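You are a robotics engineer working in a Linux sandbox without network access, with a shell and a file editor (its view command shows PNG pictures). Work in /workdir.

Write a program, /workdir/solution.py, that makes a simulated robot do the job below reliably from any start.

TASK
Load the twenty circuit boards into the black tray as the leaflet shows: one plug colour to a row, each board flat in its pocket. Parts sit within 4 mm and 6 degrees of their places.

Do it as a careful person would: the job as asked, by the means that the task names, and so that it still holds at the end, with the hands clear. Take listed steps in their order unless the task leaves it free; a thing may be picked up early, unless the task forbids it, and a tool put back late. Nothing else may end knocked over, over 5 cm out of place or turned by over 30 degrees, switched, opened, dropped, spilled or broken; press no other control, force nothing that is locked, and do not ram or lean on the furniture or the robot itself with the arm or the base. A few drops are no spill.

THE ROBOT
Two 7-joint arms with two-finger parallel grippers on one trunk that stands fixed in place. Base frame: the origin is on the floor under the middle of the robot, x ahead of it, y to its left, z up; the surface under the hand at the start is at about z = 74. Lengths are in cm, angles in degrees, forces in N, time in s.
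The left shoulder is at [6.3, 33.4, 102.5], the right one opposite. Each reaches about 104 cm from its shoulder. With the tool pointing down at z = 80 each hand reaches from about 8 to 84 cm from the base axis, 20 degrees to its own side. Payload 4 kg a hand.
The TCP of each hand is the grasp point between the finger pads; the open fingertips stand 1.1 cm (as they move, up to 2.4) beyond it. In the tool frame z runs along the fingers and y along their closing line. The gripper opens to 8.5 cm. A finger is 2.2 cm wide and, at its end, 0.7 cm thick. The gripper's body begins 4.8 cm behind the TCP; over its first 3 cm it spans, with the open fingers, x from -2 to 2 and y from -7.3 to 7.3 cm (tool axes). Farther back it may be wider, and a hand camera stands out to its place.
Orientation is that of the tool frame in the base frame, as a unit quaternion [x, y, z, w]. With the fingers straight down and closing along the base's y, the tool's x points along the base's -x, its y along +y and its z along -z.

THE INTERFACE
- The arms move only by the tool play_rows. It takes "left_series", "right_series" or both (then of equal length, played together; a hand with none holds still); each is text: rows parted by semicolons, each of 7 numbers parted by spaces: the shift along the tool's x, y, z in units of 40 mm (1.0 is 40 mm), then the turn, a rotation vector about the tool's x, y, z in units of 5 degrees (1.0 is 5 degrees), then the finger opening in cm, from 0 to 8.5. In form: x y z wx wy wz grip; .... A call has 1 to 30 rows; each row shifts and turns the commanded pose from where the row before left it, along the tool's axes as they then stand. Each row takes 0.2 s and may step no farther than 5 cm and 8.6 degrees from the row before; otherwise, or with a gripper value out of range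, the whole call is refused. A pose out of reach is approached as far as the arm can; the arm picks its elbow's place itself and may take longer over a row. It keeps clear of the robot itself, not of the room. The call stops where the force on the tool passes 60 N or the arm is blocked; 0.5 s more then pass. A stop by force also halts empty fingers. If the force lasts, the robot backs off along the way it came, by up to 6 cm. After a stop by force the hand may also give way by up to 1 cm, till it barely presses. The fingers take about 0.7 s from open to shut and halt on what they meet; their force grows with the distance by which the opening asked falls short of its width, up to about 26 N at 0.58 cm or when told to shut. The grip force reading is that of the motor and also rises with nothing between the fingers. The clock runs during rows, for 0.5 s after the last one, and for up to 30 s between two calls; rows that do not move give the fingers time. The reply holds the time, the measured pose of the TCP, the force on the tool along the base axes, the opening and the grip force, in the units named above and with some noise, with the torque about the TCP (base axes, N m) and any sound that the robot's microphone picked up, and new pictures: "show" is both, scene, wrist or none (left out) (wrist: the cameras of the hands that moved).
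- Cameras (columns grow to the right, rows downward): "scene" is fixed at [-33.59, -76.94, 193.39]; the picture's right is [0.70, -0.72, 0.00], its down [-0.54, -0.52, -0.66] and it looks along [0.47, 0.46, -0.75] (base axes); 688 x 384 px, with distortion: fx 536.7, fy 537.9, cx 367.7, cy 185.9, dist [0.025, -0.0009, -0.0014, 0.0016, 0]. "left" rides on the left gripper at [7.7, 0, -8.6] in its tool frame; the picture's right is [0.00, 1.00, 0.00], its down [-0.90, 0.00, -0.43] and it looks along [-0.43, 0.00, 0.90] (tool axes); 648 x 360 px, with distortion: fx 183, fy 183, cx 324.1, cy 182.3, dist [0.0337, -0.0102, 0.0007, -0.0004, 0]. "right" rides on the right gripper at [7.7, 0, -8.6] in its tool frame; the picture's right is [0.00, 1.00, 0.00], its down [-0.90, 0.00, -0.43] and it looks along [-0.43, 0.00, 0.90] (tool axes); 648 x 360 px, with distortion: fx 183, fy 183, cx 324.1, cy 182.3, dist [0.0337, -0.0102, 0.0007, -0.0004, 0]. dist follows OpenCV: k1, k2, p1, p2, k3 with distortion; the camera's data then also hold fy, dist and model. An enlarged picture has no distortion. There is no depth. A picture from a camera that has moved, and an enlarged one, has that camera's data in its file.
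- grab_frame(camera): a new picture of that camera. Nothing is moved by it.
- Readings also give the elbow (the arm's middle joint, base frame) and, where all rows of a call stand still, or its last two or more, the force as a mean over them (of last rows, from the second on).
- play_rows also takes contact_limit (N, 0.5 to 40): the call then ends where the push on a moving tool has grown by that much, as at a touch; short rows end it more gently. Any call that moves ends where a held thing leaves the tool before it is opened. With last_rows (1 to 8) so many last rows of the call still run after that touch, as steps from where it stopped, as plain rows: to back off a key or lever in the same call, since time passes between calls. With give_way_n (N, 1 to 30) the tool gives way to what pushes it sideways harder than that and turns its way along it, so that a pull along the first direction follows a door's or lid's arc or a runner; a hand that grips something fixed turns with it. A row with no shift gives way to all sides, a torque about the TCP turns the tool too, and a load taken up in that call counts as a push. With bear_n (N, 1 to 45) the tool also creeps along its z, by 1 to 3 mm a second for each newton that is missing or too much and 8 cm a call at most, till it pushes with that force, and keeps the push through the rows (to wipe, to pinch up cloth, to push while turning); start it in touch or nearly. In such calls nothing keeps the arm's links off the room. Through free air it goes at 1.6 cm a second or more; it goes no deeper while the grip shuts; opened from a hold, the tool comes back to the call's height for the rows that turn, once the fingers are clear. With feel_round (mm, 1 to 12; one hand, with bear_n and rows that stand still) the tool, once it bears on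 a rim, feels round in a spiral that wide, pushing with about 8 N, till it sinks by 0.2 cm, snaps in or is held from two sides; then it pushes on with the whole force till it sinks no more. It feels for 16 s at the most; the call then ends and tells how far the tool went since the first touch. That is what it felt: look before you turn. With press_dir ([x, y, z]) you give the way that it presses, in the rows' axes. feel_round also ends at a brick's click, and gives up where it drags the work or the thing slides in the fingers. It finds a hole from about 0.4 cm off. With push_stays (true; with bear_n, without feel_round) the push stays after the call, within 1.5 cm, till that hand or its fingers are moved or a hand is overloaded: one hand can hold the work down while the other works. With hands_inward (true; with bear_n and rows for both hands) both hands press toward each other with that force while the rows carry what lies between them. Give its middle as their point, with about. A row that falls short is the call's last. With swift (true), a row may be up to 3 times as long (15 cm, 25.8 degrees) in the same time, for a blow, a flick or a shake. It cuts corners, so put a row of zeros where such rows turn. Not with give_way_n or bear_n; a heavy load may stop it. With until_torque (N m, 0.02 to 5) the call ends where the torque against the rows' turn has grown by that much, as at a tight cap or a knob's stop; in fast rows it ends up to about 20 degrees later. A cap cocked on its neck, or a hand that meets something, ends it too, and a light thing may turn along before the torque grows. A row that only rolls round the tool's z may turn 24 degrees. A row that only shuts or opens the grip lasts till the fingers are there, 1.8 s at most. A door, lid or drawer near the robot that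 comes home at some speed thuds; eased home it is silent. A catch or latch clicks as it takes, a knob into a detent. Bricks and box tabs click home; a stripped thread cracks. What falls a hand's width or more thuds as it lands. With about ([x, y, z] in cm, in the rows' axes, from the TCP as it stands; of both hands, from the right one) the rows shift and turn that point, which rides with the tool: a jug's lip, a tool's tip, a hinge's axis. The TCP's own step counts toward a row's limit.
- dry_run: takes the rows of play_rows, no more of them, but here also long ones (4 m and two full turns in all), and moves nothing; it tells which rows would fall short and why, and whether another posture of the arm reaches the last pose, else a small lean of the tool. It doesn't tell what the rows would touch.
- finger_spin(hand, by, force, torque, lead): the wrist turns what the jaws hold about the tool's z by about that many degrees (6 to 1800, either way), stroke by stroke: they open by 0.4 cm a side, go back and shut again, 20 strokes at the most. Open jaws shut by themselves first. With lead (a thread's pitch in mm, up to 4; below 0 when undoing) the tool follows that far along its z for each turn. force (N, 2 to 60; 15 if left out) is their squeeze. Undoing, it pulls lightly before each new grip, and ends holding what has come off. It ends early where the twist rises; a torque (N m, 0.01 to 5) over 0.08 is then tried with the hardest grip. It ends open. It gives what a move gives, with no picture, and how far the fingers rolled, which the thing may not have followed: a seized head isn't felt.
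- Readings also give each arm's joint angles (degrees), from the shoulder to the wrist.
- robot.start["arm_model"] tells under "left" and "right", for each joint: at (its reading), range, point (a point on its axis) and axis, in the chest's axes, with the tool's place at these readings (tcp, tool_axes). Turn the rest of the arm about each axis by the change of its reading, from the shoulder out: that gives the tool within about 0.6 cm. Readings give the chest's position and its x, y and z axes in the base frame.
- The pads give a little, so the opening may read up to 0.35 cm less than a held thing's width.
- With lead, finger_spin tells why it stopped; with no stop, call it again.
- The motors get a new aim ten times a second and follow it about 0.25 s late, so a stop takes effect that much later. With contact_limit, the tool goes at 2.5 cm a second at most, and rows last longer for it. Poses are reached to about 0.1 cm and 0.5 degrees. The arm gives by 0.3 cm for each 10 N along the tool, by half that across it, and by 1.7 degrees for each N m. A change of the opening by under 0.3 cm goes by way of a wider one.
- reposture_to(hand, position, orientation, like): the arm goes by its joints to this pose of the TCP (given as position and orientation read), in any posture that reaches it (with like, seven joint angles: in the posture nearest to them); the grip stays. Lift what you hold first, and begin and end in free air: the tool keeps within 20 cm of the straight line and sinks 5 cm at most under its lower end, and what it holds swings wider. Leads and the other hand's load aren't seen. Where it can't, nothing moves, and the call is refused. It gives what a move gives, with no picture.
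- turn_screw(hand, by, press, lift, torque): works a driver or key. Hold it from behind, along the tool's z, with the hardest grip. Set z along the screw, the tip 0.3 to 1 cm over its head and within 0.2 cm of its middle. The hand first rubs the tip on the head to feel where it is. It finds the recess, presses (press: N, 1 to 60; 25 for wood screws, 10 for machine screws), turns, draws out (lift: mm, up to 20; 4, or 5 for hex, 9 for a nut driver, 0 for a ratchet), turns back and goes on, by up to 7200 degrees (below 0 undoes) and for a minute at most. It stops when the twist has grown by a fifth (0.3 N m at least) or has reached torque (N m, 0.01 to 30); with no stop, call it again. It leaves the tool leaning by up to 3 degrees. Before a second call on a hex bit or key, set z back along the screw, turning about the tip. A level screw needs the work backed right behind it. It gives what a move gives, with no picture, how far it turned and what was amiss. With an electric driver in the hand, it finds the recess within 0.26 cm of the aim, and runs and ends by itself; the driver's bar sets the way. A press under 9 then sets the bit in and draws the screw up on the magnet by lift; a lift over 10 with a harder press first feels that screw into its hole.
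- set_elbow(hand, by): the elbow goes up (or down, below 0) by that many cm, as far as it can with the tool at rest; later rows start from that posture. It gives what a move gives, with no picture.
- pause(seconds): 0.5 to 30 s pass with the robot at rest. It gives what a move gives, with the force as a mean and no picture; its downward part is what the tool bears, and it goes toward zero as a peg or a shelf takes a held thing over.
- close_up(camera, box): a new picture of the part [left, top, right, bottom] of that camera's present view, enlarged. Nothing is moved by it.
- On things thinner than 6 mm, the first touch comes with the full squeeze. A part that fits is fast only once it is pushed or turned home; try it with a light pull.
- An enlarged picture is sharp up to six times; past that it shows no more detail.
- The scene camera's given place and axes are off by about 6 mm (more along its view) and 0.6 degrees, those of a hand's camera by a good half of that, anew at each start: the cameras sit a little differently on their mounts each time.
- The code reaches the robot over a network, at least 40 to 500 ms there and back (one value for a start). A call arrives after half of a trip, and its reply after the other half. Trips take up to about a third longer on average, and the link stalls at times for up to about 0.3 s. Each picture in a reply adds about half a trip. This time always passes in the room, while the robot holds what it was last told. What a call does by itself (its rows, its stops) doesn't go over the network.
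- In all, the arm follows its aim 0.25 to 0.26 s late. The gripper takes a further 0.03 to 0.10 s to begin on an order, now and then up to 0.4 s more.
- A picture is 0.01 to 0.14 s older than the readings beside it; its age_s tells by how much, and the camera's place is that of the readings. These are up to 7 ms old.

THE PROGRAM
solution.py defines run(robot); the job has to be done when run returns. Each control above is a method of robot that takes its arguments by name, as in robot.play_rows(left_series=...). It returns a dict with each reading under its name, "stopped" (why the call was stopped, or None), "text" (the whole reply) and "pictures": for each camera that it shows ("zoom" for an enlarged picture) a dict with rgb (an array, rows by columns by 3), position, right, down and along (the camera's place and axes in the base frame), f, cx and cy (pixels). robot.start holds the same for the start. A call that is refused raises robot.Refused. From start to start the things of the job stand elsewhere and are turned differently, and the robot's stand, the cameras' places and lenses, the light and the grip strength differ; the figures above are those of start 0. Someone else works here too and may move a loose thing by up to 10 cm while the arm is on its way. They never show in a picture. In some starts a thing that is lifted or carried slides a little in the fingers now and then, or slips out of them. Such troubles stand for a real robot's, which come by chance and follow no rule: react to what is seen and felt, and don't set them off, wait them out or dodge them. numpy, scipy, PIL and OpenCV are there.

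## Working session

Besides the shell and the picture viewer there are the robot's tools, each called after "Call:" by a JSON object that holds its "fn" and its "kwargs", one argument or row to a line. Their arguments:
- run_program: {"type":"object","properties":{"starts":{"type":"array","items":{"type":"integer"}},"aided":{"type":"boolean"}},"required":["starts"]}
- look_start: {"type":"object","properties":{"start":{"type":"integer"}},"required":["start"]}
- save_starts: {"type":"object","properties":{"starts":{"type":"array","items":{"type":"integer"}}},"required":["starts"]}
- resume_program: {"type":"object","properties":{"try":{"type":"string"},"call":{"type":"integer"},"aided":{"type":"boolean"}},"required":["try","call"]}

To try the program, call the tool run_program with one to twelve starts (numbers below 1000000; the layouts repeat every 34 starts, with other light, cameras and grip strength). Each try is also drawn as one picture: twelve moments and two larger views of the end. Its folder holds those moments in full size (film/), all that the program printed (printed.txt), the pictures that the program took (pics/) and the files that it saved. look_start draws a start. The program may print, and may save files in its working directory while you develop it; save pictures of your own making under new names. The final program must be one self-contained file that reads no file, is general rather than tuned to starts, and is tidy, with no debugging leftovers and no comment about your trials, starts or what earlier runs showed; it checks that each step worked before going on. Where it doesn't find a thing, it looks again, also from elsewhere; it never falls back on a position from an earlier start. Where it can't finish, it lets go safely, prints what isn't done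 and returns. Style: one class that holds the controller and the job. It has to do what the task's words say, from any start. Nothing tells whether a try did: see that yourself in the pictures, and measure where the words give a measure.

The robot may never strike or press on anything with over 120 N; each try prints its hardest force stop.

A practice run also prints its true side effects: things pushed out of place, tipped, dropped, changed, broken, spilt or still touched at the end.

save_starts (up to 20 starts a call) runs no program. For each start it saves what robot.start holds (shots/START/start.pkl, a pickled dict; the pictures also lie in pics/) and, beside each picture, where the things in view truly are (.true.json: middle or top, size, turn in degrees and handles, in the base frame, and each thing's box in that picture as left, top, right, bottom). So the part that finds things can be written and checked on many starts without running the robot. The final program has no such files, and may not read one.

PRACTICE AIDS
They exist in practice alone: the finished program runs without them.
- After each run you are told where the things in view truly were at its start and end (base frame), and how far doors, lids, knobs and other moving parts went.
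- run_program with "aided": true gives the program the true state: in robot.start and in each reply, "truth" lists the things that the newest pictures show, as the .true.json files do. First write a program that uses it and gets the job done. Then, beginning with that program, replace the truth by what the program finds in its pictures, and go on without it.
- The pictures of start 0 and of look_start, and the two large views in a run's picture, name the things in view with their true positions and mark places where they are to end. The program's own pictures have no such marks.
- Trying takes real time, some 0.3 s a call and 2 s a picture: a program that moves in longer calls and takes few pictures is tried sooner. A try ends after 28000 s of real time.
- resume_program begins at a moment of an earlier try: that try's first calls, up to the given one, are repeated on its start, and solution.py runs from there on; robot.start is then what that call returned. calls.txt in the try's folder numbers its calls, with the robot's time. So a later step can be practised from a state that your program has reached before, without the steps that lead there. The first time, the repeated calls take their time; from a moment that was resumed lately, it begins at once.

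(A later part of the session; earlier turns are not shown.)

```bash
cd /workdir && ls && wc -l core.py && cat build.py && sed -n 1,330p core.py
```

```text
build.py
cal7.pkl
collect7.py
core.py
core_v1.py
core_v2.py
core_v3.py
core_v4.py
core_v5.py
core_v6.py
dev.py
e1.py
e10.py
e11.py
e12.py
e2.py
e3.py
e4.py
e5.py
e6.py
e7.py
e8.py
e9.py
ed.py
endcheck.py
ev.py
exp1.py
exp2.py
exp3.py
exp4.py
exp5.py
geo.py
lib0.py
lib1.py
log.txt
mont.py
o1.txt
o2.txt
odd.py
pics
r23.npy
runs
screen.py
screen2.py
seatstat.py
shots
solution.py
start0
sv.py
t10.py
t11.py
t12.py
t13.py
t2.py
t20.py
t21.py
t22.py
t23.py
t24.py
t25.py
t26.py
t27.py
t28.py
t29.py
t3.py
t30.py
t31.py
t4.py
t5.py
t6.py
t7.py
t8.py
t9.py
trayfind0.py
trays0.pkl
truthall.py
v
vis1.py
1593 core.py
import sys
lim=sys.argv[1] if len(sys.argv)>1 else '200'
s=open('core.py').read()
open('solution.py','w').write(s if lim=='final' else s+open('dev.py').read().replace('__LIMIT__',lim))
"""Loads the twenty circuit boards into the tray, one plug colour to a row.

The hand cameras are calibrated on the tray's pockets. Each board is then gripped by its plug,
measured in the hand, lowered into a pocket and checked there. Where no one grip suits both the
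board's place and a pocket, the board is laid down on the way and gripped anew. A board that has
been moved or has slipped is searched for, and turned face up again if need be.

Lengths are in cm and angles in degrees; a pose is a 4 x 4 matrix.
"""
import itertools
from types import SimpleNamespace

import cv2
import numpy as np
from scipy.ndimage import gaussian_filter1d, map_coordinates
from scipy.optimize import least_squares
from scipy.spatial import KDTree
from scipy.spatial.transform import Rotation

HANDS = ("left", "right")
SIDE = {"left": 1.0, "right": -1.0}
OTHER = {"left": "right", "right": "left"}

# The leaflet's steps: the rows from the far one to the near one, with all plugs pointing away.
COLOURS = ("white", "orange", "blue", "black")
COLUMNS = 5
ROUNDS = 3

# Tray frame: on the deck amid the pockets, x the way the plugs point.
TABLE_GUESS = 74.0
DECK_HEIGHT, POCKET_DEPTH, RIM_HEIGHT = 4.5, 1.5, 3.15
ENTRY_HEIGHT = 0.5  # of a held board over its seat when the fingertips come near the deck
SEATED = (0.5, 0.5, 0.3, 3.0, 3.0, 5.0)  # how far from its seat a board on a pocket's floor can be measured
ROW_PITCH, COLUMN_PITCH = 11.2, 7.36
POCKET_HALF, POCKET_NOTCH = (4.89, 3.14), (1.69, -1.27)
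RIM_INNER, RIM_OUTER = (27.1, 19.7), (28.3, 21.0)
BENCH = ((-34.0, -66.0), (51.0, 66.0))
BENCH_RAIL = ((51.0, -90.0, 0.0), (60.0, 90.0, 12.0))
EASEL_SLOPE, EASEL_HEIGHT, EASEL_HALF = 2.2, 32.0, 23.0

# Board frame: under the middle of the board, x toward the plug. A box is (low corner, high corner).
BOARD_HALF, BOARD_NOTCH, BOARD_TOP = (4.6, 2.9), (1.4, -1.0), 0.16
BOARD_CORNERS = np.array([(-4.6, -2.9, 0), (1.4, -2.9, 0), (1.4, -1, 0), (4.6, -1, 0), (4.6, 2.9, 0), (-4.6, 2.9, 0)])
BODY = ((-4.6, -2.9, 0.0), (1.4, 2.9, 0.6))
TAB = ((1.4, -1.0, 0.0), (4.6, 2.9, 0.6))
PLUG = ((2.5, -0.8, 0.0), (4.3, 2.7, 2.4))
CHIP = ((-1.72, -0.82, 0.0), (-0.68, 0.22, 0.3))
COIL = ((0.05, -2.55, 0.0), (0.95, -1.45, 0.5))
CAPACITORS = (((-2.35, 1.28, 0.0), (-1.25, 2.38, 1.1)), ((-3.9, 1.08, 0.0), (-2.8, 2.18, 1.1)))
CERAMICS = (((0.35, 0.8, 0.0), (0.85, 2.0, 0.5)), ((-1.5, -2.3, 0.0), (-0.9, -1.5, 0.5)))
EDGE_SPOTS = (((3.3, -1.0), (3.3, 2.9)), ((-0.3, -2.9), (-0.3, 2.9)), ((-3.4, -2.9), (-3.4, 2.9)),
              ((-4.6, -2.4), (1.4, -2.4)))
HANGING = 7.5  # how much lower a board reaches when it hangs from its plug
PATTERN_STEP, PATCH_HALF = 0.04, 0.48
BURNT_OUT = 246  # the grey level over which a picture shows no detail

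# Tool frame.
CAMERA_MOUNT = (7.7, 0.0, -8.6)
CLEAR_VIEW = (140, 0, 508, 204)  # the part of a hand's picture that the fingers leave free
WIDE_VIEW = (60, 0, 588, 260)
CLEAR_VIEW_LEAN = 6.5            # between the middle of that part and the fingers' direction
FULL_OPENING, FINGER_HALF = 8.5, 1.1
APPROACH_GAP, TIGHT_GAP, SQUEEZE = 1.4, 0.6, 1.2
HEADROOM = 1.8                   # under the hand and its load on the way

STEP_SIZES = np.array([1.0, 1.0, 1.0, 15.0, 15.0, 15.0])  # shifts and turns that move a board about alike
MAP_STEP, MAP_LOW, MAP_HIGH = 0.2, (-20.0, -110.0), (130.0, 110.0)


def turn(axis, degrees):
    """Poses that turn about x, y or z (axis 0, 1 or 2)."""
    angle = np.radians(np.asarray(degrees, float))
    pose = np.tile(np.eye(4), angle.shape + (1, 1))
    i, j = (axis + 1) % 3, (axis + 2) % 3
    pose[..., i, i] = pose[..., j, j] = np.cos(angle)
    pose[..., j, i] = np.sin(angle)
    pose[..., i, j] = -np.sin(angle)
    return pose


def shift(x, y, z):
    offset = np.stack(np.broadcast_arrays(x, y, z), -1)
    pose = np.tile(np.eye(4), offset.shape[:-1] + (1, 1))
    pose[..., :3, 3] = offset
    return pose


def raised(pose, height):
    return shift(0.0, 0.0, height) @ pose


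def nudge(step):
    """The pose of a shift (three numbers) and a rotation vector (three more)."""
    pose = np.eye(4)
    pose[:3, 3] = step[:3]
    pose[:3, :3] = cv2.Rodrigues(np.radians(step[3:]))[0]
    return pose


def between(start, end):
    """The step, as nudge takes it, that leads from one pose to another."""
    step = np.linalg.inv(start) @ end
    return np.r_[step[:3, 3], Rotation.from_matrix(step[:3, :3]).as_rotvec(degrees=True)]


def near(one, other, distance, angle):
    step = between(one, other)
    return np.linalg.norm(step[:3]) <= distance and np.linalg.norm(step[3:]) <= angle


def moved(pose, points):
    return np.asarray(points, float) @ pose[:3, :3].T + pose[:3, 3]


def wrap(degrees):
    return (degrees + 180.0) % 360.0 - 180.0


def bearing(vector):
    return np.degrees(np.arctan2(vector[..., 1], vector[..., 0]))


def arccos(value):
    return np.degrees(np.arccos(np.clip(value, -1.0, 1.0)))


def yaw_of(pose):
    """The part of a pose's rotation that is about the vertical."""
    return np.degrees(np.arctan2(pose[..., 1, 0] - pose[..., 0, 1], pose[..., 0, 0] + pose[..., 1, 1]))


def corners(box, margin=0.0):
    grow = np.array([margin, margin, 0.0])
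    return np.array(list(itertools.product(*zip(box[0] - grow, box[1] + grow))))


def skin(box, spacing):
    """Points all over the faces of a box."""
    lines = [np.linspace(a, b, int(np.ceil(abs(b - a) / spacing)) + 1) for a, b in zip(*box)]
    points = np.stack(np.meshgrid(*lines), -1).reshape(-1, 3)
    return points[((points == box[0]) | (points == box[1])).any(1)]


def grid(low, high, step, z):
    """Points on a level plane: x grows along the rows, y along the columns."""
    xs, ys = (np.arange(a, b + step / 2, step) for a, b in zip(low, high))
    return np.stack(np.broadcast_arrays(xs[:, None], ys[None, :], z), -1)


def cheapest(legs):
    return min(legs, key=lambda leg: leg.cost)


UP = np.array([0.0, 0.0, 1.0])
DOWN = turn(1, 180.0)  # the tool with its fingers straight down


def height_over(heights, points):
    """How far points stand above a height map."""
    rows, columns = (np.int32((points[..., i] - MAP_LOW[i]) / MAP_STEP + 0.5).clip(0, heights.shape[i] - 1)
                     for i in (0, 1))
    return points[..., 2] - heights[rows, columns]


def clearance(heights, poses, points):
    """For each pose, how far points that ride with it stay above a height map."""
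    flat, gaps = np.float32(poses.reshape(-1, 4, 4)), []
    for part in np.array_split(flat, len(flat) // 500 + 1):
        placed = part[:, :3, :3] @ np.float32(points.T) + part[:, :3, 3:]
        gaps.append(height_over(heights, np.swapaxes(placed, 1, 2)).min(1))
    return np.concatenate(gaps).reshape(poses.shape[:-2])


# ---------------------------------------------------------------- the arm and the hand

def arm_geometry(model, chest):
    """Link lengths and joint senses, found by turning the arm's model back to its upright posture."""
    pose, points, senses = np.eye(4), [], []
    for reading, point, axis in zip(model["at"], np.array(model["point"]), np.array(model["axis"])):
        points.append(moved(pose, point))
        senses.append(np.sign((pose[:3, :3] @ axis).sum()))
        pose = pose @ shift(*point) @ nudge(np.r_[0.0, 0.0, 0.0, -reading * axis]) @ shift(*-point)
    return SimpleNamespace(
        shoulder=np.r_[points[0][:2], points[1][2]] + chest,
        upper=points[3][2] - points[1][2],
        fore=points[5][2] - points[3][2],
        hand=moved(pose, model["tcp"])[2] - points[5][2],
        senses=np.array(senses),
        tool=pose[:3, :3] @ np.array(model["tool_axes"]).T)


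def wrist_of(arm, poses):
    """The wrist's place, from the shoulder, for poses of the tool."""
    return poses[..., :3, 3] - arm.hand * poses[..., :3, 2] - arm.shoulder


def posture(arm, poses, least_bend=18.0):
    """The easiest posture for each pose of the tool. Its cost is infinite where there is none."""
    def euler(m):
        return bearing(m[..., :2, 2]), arccos(m[..., 2, 2]), bearing(m[..., 2, :2] * [-1, 1])

    swivel = np.arange(-45.0, 46.0, 15.0).reshape((-1,) + (1,) * (poses.ndim - 2))
    wrist = wrist_of(arm, poses)
    span, a, b = np.linalg.norm(wrist, axis=-1), arm.upper, arm.fore
    q4 = arccos((span ** 2 - a * a - b * b) / (2 * a * b))
    upper = (turn(2, bearing(wrist)) @ turn(1, arccos(wrist[..., 2] / span)) @ turn(2, swivel)
             @ turn(1, -arccos((a * a + span ** 2 - b * b) / (2 * a * span))))
    q1, q2, q3 = euler(upper)
    back = np.abs(q3) > 90
    q1, q2, q3 = wrap(q1 + 180 * back), np.where(back, -q2, q2), wrap(q3 + 180 * back)
    fore = (upper @ turn(1, q4))[..., :3, :3]
    q5, q6, q7 = euler(np.swapaxes(fore, -1, -2) @ poses[..., :3, :3] @ arm.tool.T)
    room = np.stack(np.broadcast_arrays(165 - abs(q1), 118 - abs(q2), q4 - least_bend, 139 - q4,
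                                        130 - abs(q5), q6 - 15, 110 - q6, 167 - abs(q7)))
    cost = (np.clip(1 - room / 20, 0, 1) ** 2).sum(0) + (swivel / 50) ** 2
    cost[room.min(0) < 0] = np.inf
    table = np.stack(np.broadcast_arrays(q1, q2, q3, q4, q5, q6, q7, upper[..., 2, 2], cost), -1)
    best = np.take_along_axis(table, cost.argmin(0)[None, ..., None], 0)[0]
    return SimpleNamespace(joints=best[..., :7] * arm.senses, cost=best[..., 8],
                           elbow_height=arm.shoulder[2] + a * best[..., 7])


def twist_of(arm, poses):
    """How far the tool is turned from having its camera on the side away from the shoulder."""
    return wrap(yaw_of(poses @ DOWN) - bearing(wrist_of(arm, poses)) - 180.0)


def sweep(arm, start, end, yaw, count):
    """Poses on a way on which the wrist swings round the shoulder and the tool turns by about yaw."""
    change = end @ np.linalg.inv(start)
    yaw += wrap(yaw_of(change) - yaw)
    lean = Rotation.from_matrix((turn(2, -yaw) @ change)[:3, :3]).as_rotvec()
    share = np.linspace(0.0, 1.0, count)
    poses = turn(2, yaw * share)
    leans = Rotation.from_rotvec(share[:, None] * lean).as_matrix()
    poses[:, :3, :3] = poses[:, :3, :3] @ leans @ start[:3, :3]
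    ends = [(np.arctan2(y, x), np.hypot(x, y), z) for x, y, z in wrist_of(arm, np.array([start, end]))]
    angle, radius, height = np.linspace(*ends, count).T
    wrists = np.c_[radius * np.cos(angle), radius * np.sin(angle), height]
    poses[:, :3, 3] = arm.shoulder + wrists + arm.hand * poses[:, :3, 2]
    return poses


def drawn_in(arm, pose, upright):
    """The pose with the wrist at mid reach, where the tool can turn most freely."""
    wrist = wrist_of(arm, pose)
    wrist[:2] *= 50.0 / np.hypot(*wrist[:2])
    result = turn(2, yaw_of(pose @ DOWN)) @ DOWN if upright else pose.copy()
    result[:3, 3] = arm.shoulder + wrist + arm.hand * result[:3, 2]
    result[2, 3] = pose[2, 3]
    return result


def arch(way, needed):
    """Heights along a way that rise and fall just once, at a gentle slope, and are never less than needed."""
    steps = np.array([between(a, b) for a, b in zip(way, way[1:])])
    along = np.r_[0.0, np.cumsum(np.linalg.norm(steps / STEP_SIZES, axis=1))]
    heights = (needed - 0.6 * np.maximum(abs(along[:, None] - along) - 2.0, 0.0)).max(1)
    return np.minimum(np.maximum.accumulate(heights), np.maximum.accumulate(heights[::-1])[::-1])


def paced(poses, stride=4.5):
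    """One pose to a row along a way, with a gentle start and end."""
    steps = np.array([between(a, b) for a, b in zip(poses, poses[1:])])
    rows = np.maximum(np.linalg.norm(steps[:, :3], axis=1) / stride,
                      np.linalg.norm(steps[:, 3:], axis=1) / 8.0)
    marks = np.r_[0.0, np.cumsum(rows + 1e-6)]
    if marks[-1] < 0.3:
        return [poses[-1]]
    speeds = np.r_[1, 2, np.full(max(int(np.ceil(marks[-1])) - 2, 0), 3), 2, 1]
    places = np.interp(np.cumsum(speeds[:-1]) / speeds.sum() * marks[-1], marks, np.arange(len(marks)))
    return [poses[int(at)] @ nudge(steps[int(at)] * (at % 1)) for at in places] + [poses[-1]]


def fingertip(opening):
    """How far the fingertips stand beyond the TCP."""
    return np.sqrt(5.7 ** 2 - (opening / 2 - 0.6) ** 2) - 3.28


def hand_points(narrow, wide):
    """Points on the hand, in the tool frame, for fingers that move between two openings."""
    tip, half = fingertip(narrow), wide / 2
    finger = np.vstack([skin(((-FINGER_HALF, narrow / 2, tip - 0.7), (FINGER_HALF, half + 0.7, tip)), 0.75),
                        skin(((-FINGER_HALF, half, tip - 4.3), (FINGER_HALF, half + 1.3, tip - 0.7)), 1.2),
                        skin(((-1.5, half - 0.5, -4.7), (1.5, half + 3.2, tip - 4.3)), 1.3)])
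    body = [((-2.1, -7.3, -7.8), (2.1, 7.3, -4.6)), ((-2.3, -7.2, -10.0), (2.3, 7.2, -7.8)),
            ((-4.2, -4.8, -18.0), (4.2, 4.8, -10.0)), ((-5.9, -2.1, -12.0), (-3.0, 2.1, -8.0)),
            ((6.0, -1.8, -12.0), (10.2, 1.8, -8.2)), ((4.2, -5.2, -17.0), (8.0, 5.2, -13.8))]
    wrist = skin(((-4.8, -4.8, -36.0), (4.8, 4.8, -21.0)), 4.8)
    return np.vstack([finger, finger * [1, -1, 1], wrist] + [skin(box, 1.7) for box in body])


def board_points():
    return np.vstack([skin(box, 1.0) for box in (BODY, TAB, PLUG)])


def plug_grip(side, lean, shallow=0.0, skew=0.0, aside=0.0):
    """The tool's pose in the board frame, and the width held, with the pads on the plug's upper half."""
    middle, size, height = np.mean(PLUG, 0), np.ptp(PLUG, axis=0), 1.15 + shallow
    width, length = size[:2] if side % 180 else size[1::-1]
    pad = grid((-FINGER_HALF, -3.0), (FINGER_HALF, 0.0), 0.1, 0.0).reshape(-1, 3)[:, [0, 2, 1]]
    along, _, up = moved(turn(1, lean) @ DOWN, pad).T
    touching = up - up.min() + height < size[2]
    return (shift(middle[0], middle[1], height - up.min()) @ turn(2, side + skew)
            @ shift(aside * length - along[touching].mean(), 0.0, 0.0) @ turn(1, lean) @ DOWN
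            @ shift(0.0, 0.0, -fingertip(width))), width


def capacitor_grip(lean, roll):
    """The same for fingers on the sides of both capacitors."""
    front, rear = np.mean(CAPACITORS, 1)
    (x, y, _), width = (front + rear) / 2, np.ptp(CAPACITORS[0], axis=0)[1]
    return (shift(x, y, 0.45 + FINGER_HALF * abs(np.sin(np.radians(lean)))) @ turn(2, bearing(front - rear) + roll)
            @ turn(1, lean) @ DOWN @ shift(0.0, 0.0, -fingertip(width))), width


def edge_grip(one, other, lean, roll, tilt):
    """The same for fingers on two opposite spots of the board's edge."""
    across = np.subtract(other, one)
    width, rise = np.linalg.norm(across) * abs(turn(2, tilt)[:2, 0])
    return (shift(*np.mean([one, other], 0), BOARD_TOP / 2) @ turn(2, bearing(across) - 90.0) @ turn(1, lean) @ DOWN
            @ turn(2, roll) @ turn(0, tilt) @ shift(0.0, 0.0, 0.7 + rise / 2 - fingertip(width))), width


def grip_table():
    """All the ways to hold a board: pose, width, cost, and the kind that each is once the fingers have shut.

    The plain ones, on the plug from above, come first. Shallow, skew and off-centre ones suit tight places.
    The others are for boards that do not lie face up, or whose plug is out of reach."""
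    sides = {0: 0.0, 90: 0.3, 180: 0.5, 270: 0.3}
```

```bash
cd /workdir && sed -n 330,730p core.py
```

```text
    sides = {0: 0.0, 90: 0.3, 180: 0.5, 270: 0.3}
    plain = list(itertools.product(sides, range(-55, 56, 5)))
    entries = []
    variants = ((0, 0.0), (-12, 0.0), (12, 0.0), (-24, 0.0), (24, 0.0), (0, -0.3), (0, 0.3))
    for (skew, aside), shallow in itertools.product(variants, (0.0, 0.25, 0.5)):
        for kind, (side, lean) in enumerate(plain):
            cost = sides[side] + (lean / 35) ** 2 + 16 * shallow + abs(skew) / 2 + 20 * abs(aside)
            entries.append((*plug_grip(side, lean, shallow, skew, aside), cost, kind))
    others = [(*plug_grip(side, sign * lean), 5.0) for side in sides for sign in (-1, 1) for lean in range(60, 101, 10)]
    others += [(*capacitor_grip(lean, roll), 9.0) for lean in range(-40, 41, 5) for roll in (0, 180)]
    for spots, lean, roll, tilt in itertools.product(EDGE_SPOTS, range(0, 360, 10), (0, 180), (0, -15, 15)):
        others.append((*edge_grip(*spots, lean, roll, tilt), 5.0 + abs(tilt) / 2))
    points = board_points()
    for pose, width, cost in others:
        x, _, z = moved(np.linalg.inv(pose), points).T
        if (z > np.where(abs(x) < 2.7, -3.5, -7.5)).all():
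            entries.append((pose, width, cost, len(entries)))
    pose, width, cost, kind = map(np.array, zip(*entries))
    return SimpleNamespace(pose=pose, width=width, cost=cost, kind=kind, plain=np.arange(len(plain)))


def tipped_poses(angle):
    """Poses, in the frame of a flat board, of that board raised by an angle about each of its edges."""
    return np.array([turn(2, 90 * side) @ shift(half, 0.0, 0.0) @ turn(1, angle) @ shift(-half, 0.0, 0.0)
                     @ turn(2, -90 * side) for side, half in enumerate(BOARD_HALF * 2)])


# ---------------------------------------------------------------- pictures

def project(view, points):
    local = (points - view.camera[:3, 3]) @ view.camera[:3, :3]
    return local[..., :2] / np.maximum(local[..., 2:], 0.1) * view.focal + view.centre


def sample(view, image, points):
    """The values of one of a view's images at points in the room; not a number outside it."""
    pixels = project(view, points)
    return map_coordinates(image, [pixels[..., 1], pixels[..., 0]], order=1, cval=np.nan)


def slant(view, pose):
    """The angle at which a view meets the face of a board; over 90 degrees it sees the back."""
    towards = view.camera[:3, 3] - pose[:3, 3]
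    return arccos(towards @ pose[:3, 2] / np.linalg.norm(towards))


def greenness(rgb):
    red, green, blue = np.moveaxis(np.log(rgb + 12.0), -1, 0)
    return np.clip(np.minimum(green - blue, green - red + 0.12), 0.04, 0.25).astype(np.float32)


def warmth(rgb):
    """Low on the blue mat and high on a board, even where glare has paled its green."""
    return np.clip(np.log((rgb[..., 0] + 12.0) / (rgb[..., 2] + 12.0)), -0.25, 0.0).astype(np.float32)


def blurred(image, sigma):
    return cv2.GaussianBlur(image, (0, 0), sigma)


def board_mask(view):
    """Where a view shows a board's green, or the print between."""
    green = np.uint8(greenness(blurred(view.rgb, 1.5)) > 0.08)
    return cv2.morphologyEx(green, cv2.MORPH_CLOSE, np.ones((13, 13))).astype(np.float32)


def find_edges(view, image, frame, points, normals, reach, least):
    """Looks along each normal, which lies in the frame's x-y plane, for the steepest rise of the image.

    Gives which points have one, its pixel, and the direction across it in the picture."""
    tangents = np.cross([0.0, 0.0, 1.0], normals)
    across, step = np.linspace(-reach, reach, 41, retstep=True)
    strips = (points[:, None, None] + across[:, None, None] * normals[:, None, None]
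              + np.linspace(-0.25, 0.25, 7)[:, None] * tangents[:, None, None])
    profiles = sample(view, image, moved(frame, strips)).mean(2)
    slopes = gaussian_filter1d(profiles, max(1.0, 0.04 / step), axis=1, order=1, mode="nearest") / step
    best = np.nan_to_num(slopes).argmax(1)
    found = (slopes.max(1) > least) & (best > 1) & (best < len(across) - 2)
    places = (points + across[best, None] * normals)[found]
    pixels = project(view, moved(frame, places))
    along = project(view, moved(frame, places + 0.1 * tangents[found])) - pixels
    return found, pixels, along[:, ::-1] * [-1, 1] / np.linalg.norm(along, axis=1, keepdims=True)


def outline(half, notch):
    """Points on the straight stretches of a board's or a pocket's outline, and the outward normals."""
    (long, wide), (notch_x, notch_y) = half, notch
    marks = np.array([(x, wide, 0, 0, 1, 0) for x in np.linspace(-3.5, 3.6, 6)]
                     + [(x, -wide, 0, 0, -1, 0) for x in np.linspace(-3.5, 0.4, 4)]
                     + [(x, notch_y, 0, 0, -1, 0) for x in (2.4, 3.6)]
                     + [(-long, y, 0, -1, 0, 0) for y in np.linspace(-1.9, 1.9, 5)]
                     + [(notch_x, -1.9, 0, 1, 0, 0), (long, -0.35, 0, 1, 0, 0), (long, 2.2, 0, 1, 0, 0)])
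    return marks[:, :3], marks[:, 3:]


def pocket_middles():
    """The pockets in the tray frame, row by row in the leaflet's order."""
    return np.array([((1.5 - row) * ROW_PITCH, (2 - column) * COLUMN_PITCH, 0.0)
                     for row in range(len(COLOURS)) for column in range(COLUMNS)])


def inside(points, box, margin=0.0):
    low, high = np.array(box)[:, :2]
    return ((points[..., :2] >= low - margin) & (points[..., :2] <= high + margin)).all(-1)


def spot_tray(views, deck):
    """Where the grid of pockets, dark or filled with green, fits the views best: its score (0 to 1) and its pose."""
    step, low, half = 0.25, np.array([5.0, -65.0]), np.array([30.0, 27.0])
    ground = grid(low, (120.0, 65.0), step, deck)
    contrast, seen = 0.0, 0
    for view in views:
        light = np.log(sample(view, view.grey, ground) + 10.0)
        green = blurred(np.nan_to_num(sample(view, board_mask(view), ground)), 2) > 0.25
        bare = np.float32(np.isfinite(light) & ~green)
        mean = blurred(np.nan_to_num(light) * bare, 8) / np.maximum(blurred(bare, 8), 1e-3)
        contrast = contrast + np.where(green, -1, np.nan_to_num(np.clip((light - mean) / 0.15, -1, 1)))
        seen = seen + np.isfinite(light)
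    contrast = (contrast / np.maximum(seen, 1)).astype(np.float32)
    pitch = np.array([ROW_PITCH, COLUMN_PITCH])
    extent = pitch * [len(COLOURS), COLUMNS] / 2
    results = []
    for yaw in np.arange(-20.0, 20.5):
        local = moved(turn(2, -yaw), grid(-half, half, step, 0.0))[..., :2]
        cell = (local + extent) % pitch - pitch / 2
        notch = (cell[..., 0] > POCKET_NOTCH[0]) & (cell[..., 1] < POCKET_NOTCH[1])
        dark = (abs(cell) < POCKET_HALF).all(-1) & ~notch & (abs(local) < extent).all(-1)
        light = (abs(local) < extent + 0.5).all(-1) & ~dark
        kernel = (light / light.sum() - dark / dark.sum()).astype(np.float32) / 2
        _, score, _, (column, row) = cv2.minMaxLoc(cv2.matchTemplate(contrast, kernel, cv2.TM_CCORR))
        results.append((score, shift(*(low + half + step * np.array([row, column])), deck) @ turn(2, yaw)))
    return max(results, key=lambda result: result[0])


def fit_tray(views, guess, calibrate):
    """Fits the tray's place to the pockets' edges; to calibrate, also its height and the cameras' errors.

    Gives the pose, these errors, and for each pocket how many points of its ends and of its sides agree."""
    marks, normals = outline(POCKET_HALF, POCKET_NOTCH)
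    middles = pocket_middles()
    marks, normals = (middles[:, None] + marks).reshape(-1, 3), np.tile(normals, (len(middles), 1))

    def unpack(values):
        yaw, x, y, z, *rest = np.pad(values, (0, 16 - len(values)))
        return guess @ shift(x, y, z) @ turn(2, yaw), {"left": nudge(rest[:6]), "right": nudge(rest[6:])}

    def corrected(errors):
        return [SimpleNamespace(**{**vars(view), "camera": view.camera @ errors[view.hand]}) for view in views]

    def misses(values):
        tray, errors = unpack(values)
        return [((project(view, moved(tray, marks[found])) - pixels) * across).sum(1)
                for view, (found, pixels, across) in zip(corrected(errors), edges)]

    images = [np.where(board_mask(view) > 0, 255.0, view.grey) for view in views]
    values = np.zeros(16 if calibrate else 3)
    for reach in (1.2 if len(views) > 1 else 0.8, 0.8, 0.5, 0.3, 0.15, 0.15):
        tray, errors = unpack(values)
        edges = [find_edges(*seen, tray, marks, normals, reach, 20) for seen in zip(corrected(errors), images)]
        values = least_squares(lambda v: np.concatenate(misses(v) + [v]), values,
                               loss="cauchy", f_scale=max(0.3, 3 * reach - 0.3), max_nfev=30).x
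    confirmed = np.zeros(len(marks), bool)
    for (found, _, _), miss in zip(edges, misses(values)):
        confirmed[found] |= abs(miss) < 0.7
    return (*unpack(values), (confirmed[:, None] * abs(normals[:, :2])).reshape(len(middles), -1, 2).sum(1))


def spot_easel(views, low, high, table):
    """The foot of a bright sheet that stands across an area of the mat: a pose on it, or None."""
    middle, half = (low + high) / 2, (high - low) / 2
    best, foot = 0.3, None
    for yaw in np.arange(-15.0, 15.5):
        frame = shift(*middle, table) @ turn(2, yaw)
        ground = moved(frame, grid(-half, half, 0.4, 0.0))
        red = np.array([np.log(sample(view, view.rgb[..., 0], ground) + 10.0) for view in views])
        rises = np.median(np.nan_to_num(red[:, 2:] - red[:, :-2]).max(0), axis=1)
        if rises.max() > best:
            first = np.argmax(rises > 0.8 * rises.max())
            best, foot = rises.max(), frame @ shift(0.4 * (first + 1) - half[0], 0.0, 0.0)
    return foot


def spot_boards(view, middle, level, least=0.5):
    """Rough poses of the boards that lie at a level around a place, each with a score (0 to 1)."""
    step, half = 0.2, np.array([4.4, 4.4])
    ground = grid(middle[:2] - 32.0, middle[:2] + 32.0, step, level + BOARD_TOP)
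    window = grid(-half, half, step, 0.0)
    body = np.mean(BODY, 0) * [1, 1, 0]
    green, warm, grey = (sample(view, image, ground) for image in (greenness(view.rgb), warmth(view.rgb), view.grey))
    channels = []
    for image, radius, floor in ((green, 4.4, 0.02), (warm, 4.4, 0.02), (np.log(grey + 10.0), 2.8, 0.05)):
        image = blurred(np.nan_to_num(image), 0.8)
        disc = np.linalg.norm(window, axis=-1) <= radius
        weight = (disc / disc.sum()).astype(np.float32)
        variance = cv2.filter2D(image ** 2, -1, weight) - cv2.filter2D(image, -1, weight) ** 2
        channels.append((image, disc, np.sqrt(np.maximum(variance, 0) + floor ** 2)))
    yaws, scores = np.arange(0.0, 360.0, 6.0), []
    for yaw in yaws:
        local = moved(turn(2, -yaw), window) + body
        dark = inside(local, CHIP) | inside(local, COIL)
        bright = (inside(local, CHIP, 0.2) | inside(local, CERAMICS[0]) | inside(local, CERAMICS[1])) & ~dark
        covered = dark | bright | inside(local, PLUG, 0.3) | np.any([inside(local, c) for c in CAPACITORS], 0)
        bare, fits = (inside(local, BODY) | inside(local, TAB)) & ~covered, []
        for drawing, (image, disc, spread) in zip((bare, bare, 0.4 * bright - dark), channels):
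            drawing = blurred(drawing.astype(np.float32), 1.1)
            kernel = disc * (drawing - drawing[disc].mean()) / drawing[disc].std() / disc.sum()
            fits.append(cv2.filter2D(image, -1, kernel.astype(np.float32)) / spread)
        scores.append((np.maximum(fits[0], fits[1]) + fits[2]) / 2)
    best, which = np.max(scores, 0), np.argmax(scores, 0)
    best[cv2.dilate(np.isnan(grey).astype(np.uint8), channels[0][1].astype(np.uint8)) > 0] = 0
    found = []
    while best.max() > least:
        at = np.unravel_index(best.argmax(), best.shape)
        found.append((best[at], shift(*ground[at][:2], level) @ turn(2, yaws[which[at]]) @ shift(*-body)))
        best[np.linalg.norm(ground - ground[at], axis=-1) < 5.3] = 0
    return found


def plug_shades(view, pose):
    """How much lighter, redder and bluer than its board a plug looks, or None if that is not seen.

    Glare falls on both alike, so it cancels out. A plug that is burnt out is lighter than it reads."""
    top = grid(np.add(PLUG[0], 0.08)[:2], np.add(PLUG[1], -0.08)[:2], 0.08, PLUG[1][2] - 0.1)
    plug, board = (np.stack([sample(view, view.rgb[..., i], moved(pose, points)).ravel() for i in range(3)], -1)
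                   for points in (top, grid((-3.0, -2.5), (1.2, 2.5), 0.15, BOARD_TOP)))
    if np.isnan(plug).any() or np.isnan(board).any() or slant(view, pose) > 60:
        return None
    board = board[greenness(board) >= np.percentile(greenness(board), 70)]
    difference = np.log(plug + 10.0) - np.log(np.median(board, 0) + 10.0)
    redder = difference[:, 0] - difference[:, 2]
    return np.percentile([difference.mean(1) + 0.15 * (plug.mean(1) > BURNT_OUT), redder, -redder], 85, axis=1)


def plug_colour(shades):
    lighter, redder, bluer = np.mean(shades, 0)
    if redder > 0.2:
        return "orange"
    if bluer > 0.28:
        return "blue"
    return "white" if lighter > 0.06 else "black"


def fit_outline(view, image, pose, marks, normals, freedoms, least):
    """Fits a board's pose to the edges where an image rises into it. Also gives each mark's miss."""
    def misses(values):
        return ((project(view, moved(pose @ nudge(values @ freedoms), marks[found])) - pixels) * across).sum(1) / scale

    errors = np.full(len(marks), np.inf)
    for reach in (0.7, 0.5, 0.3, 0.15):
        found, pixels, across = find_edges(view, image, pose, marks, -normals, reach, least)
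        if found.mean() < 0.6:
            return pose, errors
        scale = view.focal / np.linalg.norm(pose[:3, 3] - view.camera[:3, 3])
        fit = least_squares(misses, np.zeros(len(freedoms)), loss="cauchy", f_scale=reach / 8,
                            x_scale=freedoms @ STEP_SIZES, max_nfev=40)
        pose = pose @ nudge(fit.x @ freedoms)
    errors[found] = abs(fit.fun)
    return pose, errors


def learn_pattern(view, guess):
    """Takes the print of a board that lies flat, squared up by its outline. None if that is not seen."""
    marks, normals = outline(BOARD_HALF, BOARD_NOTCH)
    free = marks[:, 0] < PLUG[0][0] - 0.5
    pose, errors = fit_outline(view, view.rgb @ np.float32([-0.3, 1.0, -0.7]), guess,
                               marks[free] + [0.0, 0.0, BOARD_TOP], normals[free], np.eye(6)[[0, 1, 5]], 30)
    if np.mean(errors < 0.04) < 0.8:
        return None
    half = np.array(BOARD_HALF)
    points = grid(-half, half, PATTERN_STEP, BOARD_TOP)
    image = sample(view, view.grey, moved(pose, points))
    if np.isnan(image).any() or np.mean(image > BURNT_OUT) > 0.25:
        return None
    flat = (inside(points, BODY) | inside(points, TAB)) & (points[..., 0] < PLUG[0][0] - 0.4)
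    features = find_features(image, points, flat)
    for part in (COIL, *CAPACITORS, *CERAMICS):
        flat &= ~inside(points, part)
    size = 2 * round(PATCH_HALF / PATTERN_STEP) + 1
    usable = cv2.erode((flat & ~inside(points, CHIP)).astype(np.uint8), np.ones((size + 2,) * 2), borderValue=0)
    patches = []
    for row, column in np.argwhere(usable):
        if usable[row, column]:
            cv2.circle(usable, (int(column), int(row)), size // 2, 0, -1)
            patches.append((points[row, column], cv2.getRectSubPix(image, (size, size), (float(column), float(row)))))
    return SimpleNamespace(patches=patches, features=features)


def find_features(image, points, mask):
    """Distinct spots of a squared-up image: their points and their descriptors."""
    image = np.nan_to_num(image)
    image = np.clip(128 + 2 * (image - blurred(image, 12)), 0, 255).astype(np.uint8)
    spots, descriptors = cv2.SIFT_create(contrastThreshold=0.02).detectAndCompute(image, mask.astype(np.uint8))
    return np.array([points[round(spot.pt[1]), round(spot.pt[0])] for spot in spots]), descriptors


def match_patches(view, pattern, guess, slack=4 * STEP_SIZES):
    """Refines a board's pose by small patches of its print. Gives how many agree, and the pose."""
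    def misses(change):
        seen = project(view, moved(guess @ nudge(step + change), points))
        return np.r_[(seen - pixels).ravel() / (tolerance * scale), (step + change) / slack]

    step, scale = np.zeros(6), view.focal / np.linalg.norm(guess[:3, 3] - view.camera[:3, 3])
    for reach, tolerance in ((0.48, 0.2), (0.28, 0.08), (0.2, 0.04)):
        pose, half = guess @ nudge(step), np.full(2, PATCH_HALF + reach)
        window = grid(-half, half, PATTERN_STEP, 0.0)
        points, places = [], []
        for point, patch in pattern.patches:
            image = np.nan_to_num(sample(view, view.grey, moved(pose, point + window)))
            burnt = np.mean(image > BURNT_OUT)
            if burnt > 0.1:
                patch = np.minimum(patch, np.float32(np.quantile(patch, max(1.0 - burnt, 0.3))))
            scores = cv2.matchTemplate(blurred(image, 0.7), blurred(patch, 0.8), cv2.TM_CCOEFF_NORMED)
            _, best, _, (column, row) = cv2.minMaxLoc(scores)
            if best > 0.6 and 0 < min(row, column) and max(row, column) < len(scores) - 1:
                sides = np.array([scores[[row - 1, row + 1], column], scores[row, [column - 1, column + 1]]])
                peak = [row, column] + (sides[:, 1] - sides[:, 0]) / (4 * best - 2 * sides.sum(1) + 1e-6)
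                points.append(point)
                places.append(point + np.r_[peak * PATTERN_STEP - reach, 0.0])
        if len(points) < 5:
            return 0, guess
        pixels = project(view, moved(pose, places))
        fit = least_squares(misses, np.zeros(6), loss="cauchy", f_scale=0.4, x_scale=STEP_SIZES, max_nfev=40)
        step = step + fit.x
    return np.sum(np.linalg.norm(fit.fun[:-6].reshape(-1, 2), axis=1) < 1), guess @ nudge(step)


def plane_poses(view, points, pixels):
    """The two poses of a board that put points of one of its faces at their pixels."""
    _, turns, shifts, _ = cv2.solvePnPGeneric(points * [1.0, 1.0, 0.0], (pixels - view.centre) / view.focal,
                                              np.eye(3), None, flags=cv2.SOLVEPNP_IPPE)
    steps = [np.r_[offset.ravel(), np.degrees(angles.ravel())] for angles, offset in zip(turns, shifts)]
    return [view.camera @ nudge(step) @ shift(0.0, 0.0, -points[0, 2]) for step in steps if np.isfinite(step).all()]


def find_faces(view, pattern, plane, reach):
    """Fits, as match_patches gives them, of the boards whose print shows on or about a plane."""
    points = grid((-reach, -reach), (reach, reach), PATTERN_STEP, BOARD_TOP)
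    image = sample(view, view.grey, moved(plane, points))
    places, descriptors = find_features(image, points, np.isfinite(image))
    if len(places) < 6:
        return []
    known, known_descriptors = pattern.features
    pairs = [best for best, second in cv2.BFMatcher().knnMatch(descriptors, known_descriptors, k=2)
             if best.distance < 0.82 * second.distance]
    known, places = known[[pair.trainIdx for pair in pairs]], places[[pair.queryIdx for pair in pairs]]
    fits = []
    while len(known) >= 6 and len(fits) < 8:
        affine, agree = cv2.estimateAffine2D(np.float32(known[:, :2]), np.float32(places[:, :2]),
                                             ransacReprojThreshold=0.2)
        if affine is None or agree.sum() < 6:
            break
        agree = agree.ravel() > 0
        if 0.15 < np.linalg.det(affine[:, :2]) < 5.0:
            pixels = project(view, moved(plane, places[agree]))
            fits += [match_patches(view, pattern, pose) for pose in plane_poses(view, known[agree], pixels)]
        known, places = known[~agree], places[~agree]
    return fits


def find_backs(view):
    """Fits of the boards that show their plain back: how many marks of the outline agree, and the pose."""
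    def spread(polygon):
        m = cv2.moments(np.float32(polygon))
        return (np.array([m["m10"], m["m01"]]) / m["m00"],
                np.linalg.cholesky(np.array([[m["mu20"], m["mu11"]], [m["mu11"], m["mu02"]]]) / m["m00"]))

    smooth, size = blurred(view.rgb, 1.3), int(view.focal / 50) | 1
    rough = cv2.morphologyEx(smooth, cv2.MORPH_GRADIENT, np.ones((3, 3))).max(2)
    plain = (greenness(smooth) > 0.06) & (rough < 1.5 + 2.2 * np.percentile(rough, 30))
    plain = cv2.morphologyEx(np.uint8(plain), cv2.MORPH_OPEN, np.ones((size, size)))
    marks, normals = outline(BOARD_HALF, BOARD_NOTCH)
    middle, shape = spread(BOARD_CORNERS[:, :2])
    turned = (marks[:, :2] - middle) @ np.linalg.inv(shape).T @ turn(2, np.arange(0.0, 360.0, 4.0))[:, :2, :2]
    fits = []
    for contour in cv2.findContours(plain, cv2.RETR_EXTERNAL, cv2.CHAIN_APPROX_NONE)[0]:
        if cv2.contourArea(contour) > (view.focal / 9) ** 2:
            centre, stretch = spread(contour)
            guesses = turned @ stretch.T + centre
            gaps = KDTree(contour[:, 0]).query(guesses)[0].mean(1)
            colour = np.median(smooth[cv2.fillPoly(np.zeros_like(plain), [contour], 1) > 0], 0)
            likeness = -np.sqrt(np.linalg.norm(view.rgb - colour, axis=2) + 8.0)
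            for guess in plane_poses(view, marks, guesses[gaps.argmin()]):
                pose, errors = fit_outline(view, likeness, guess, marks, normals, np.eye(6), 3)
                if np.mean(errors < 0.07) > 0.75:
                    fits.append((np.exp(-errors / 0.1).sum(), pose))
    return fits


def same_board(one, other):
    return near(one, other, 2.0, 20.0) and abs(one[2, 3] - other[2, 3]) < 0.8


def look_alike(view, one, other):
    """Whether boards at two poses have about the same outline in a view."""
    first, second = (project(view, moved(pose, BOARD_CORNERS)) for pose in (one, other))
    return abs(first - second).mean() < 0.15 * np.ptp(first, axis=0).max()


def distinct(view, fits):
    """The best pose for each board among the fits that have enough support."""
    poses = []
```

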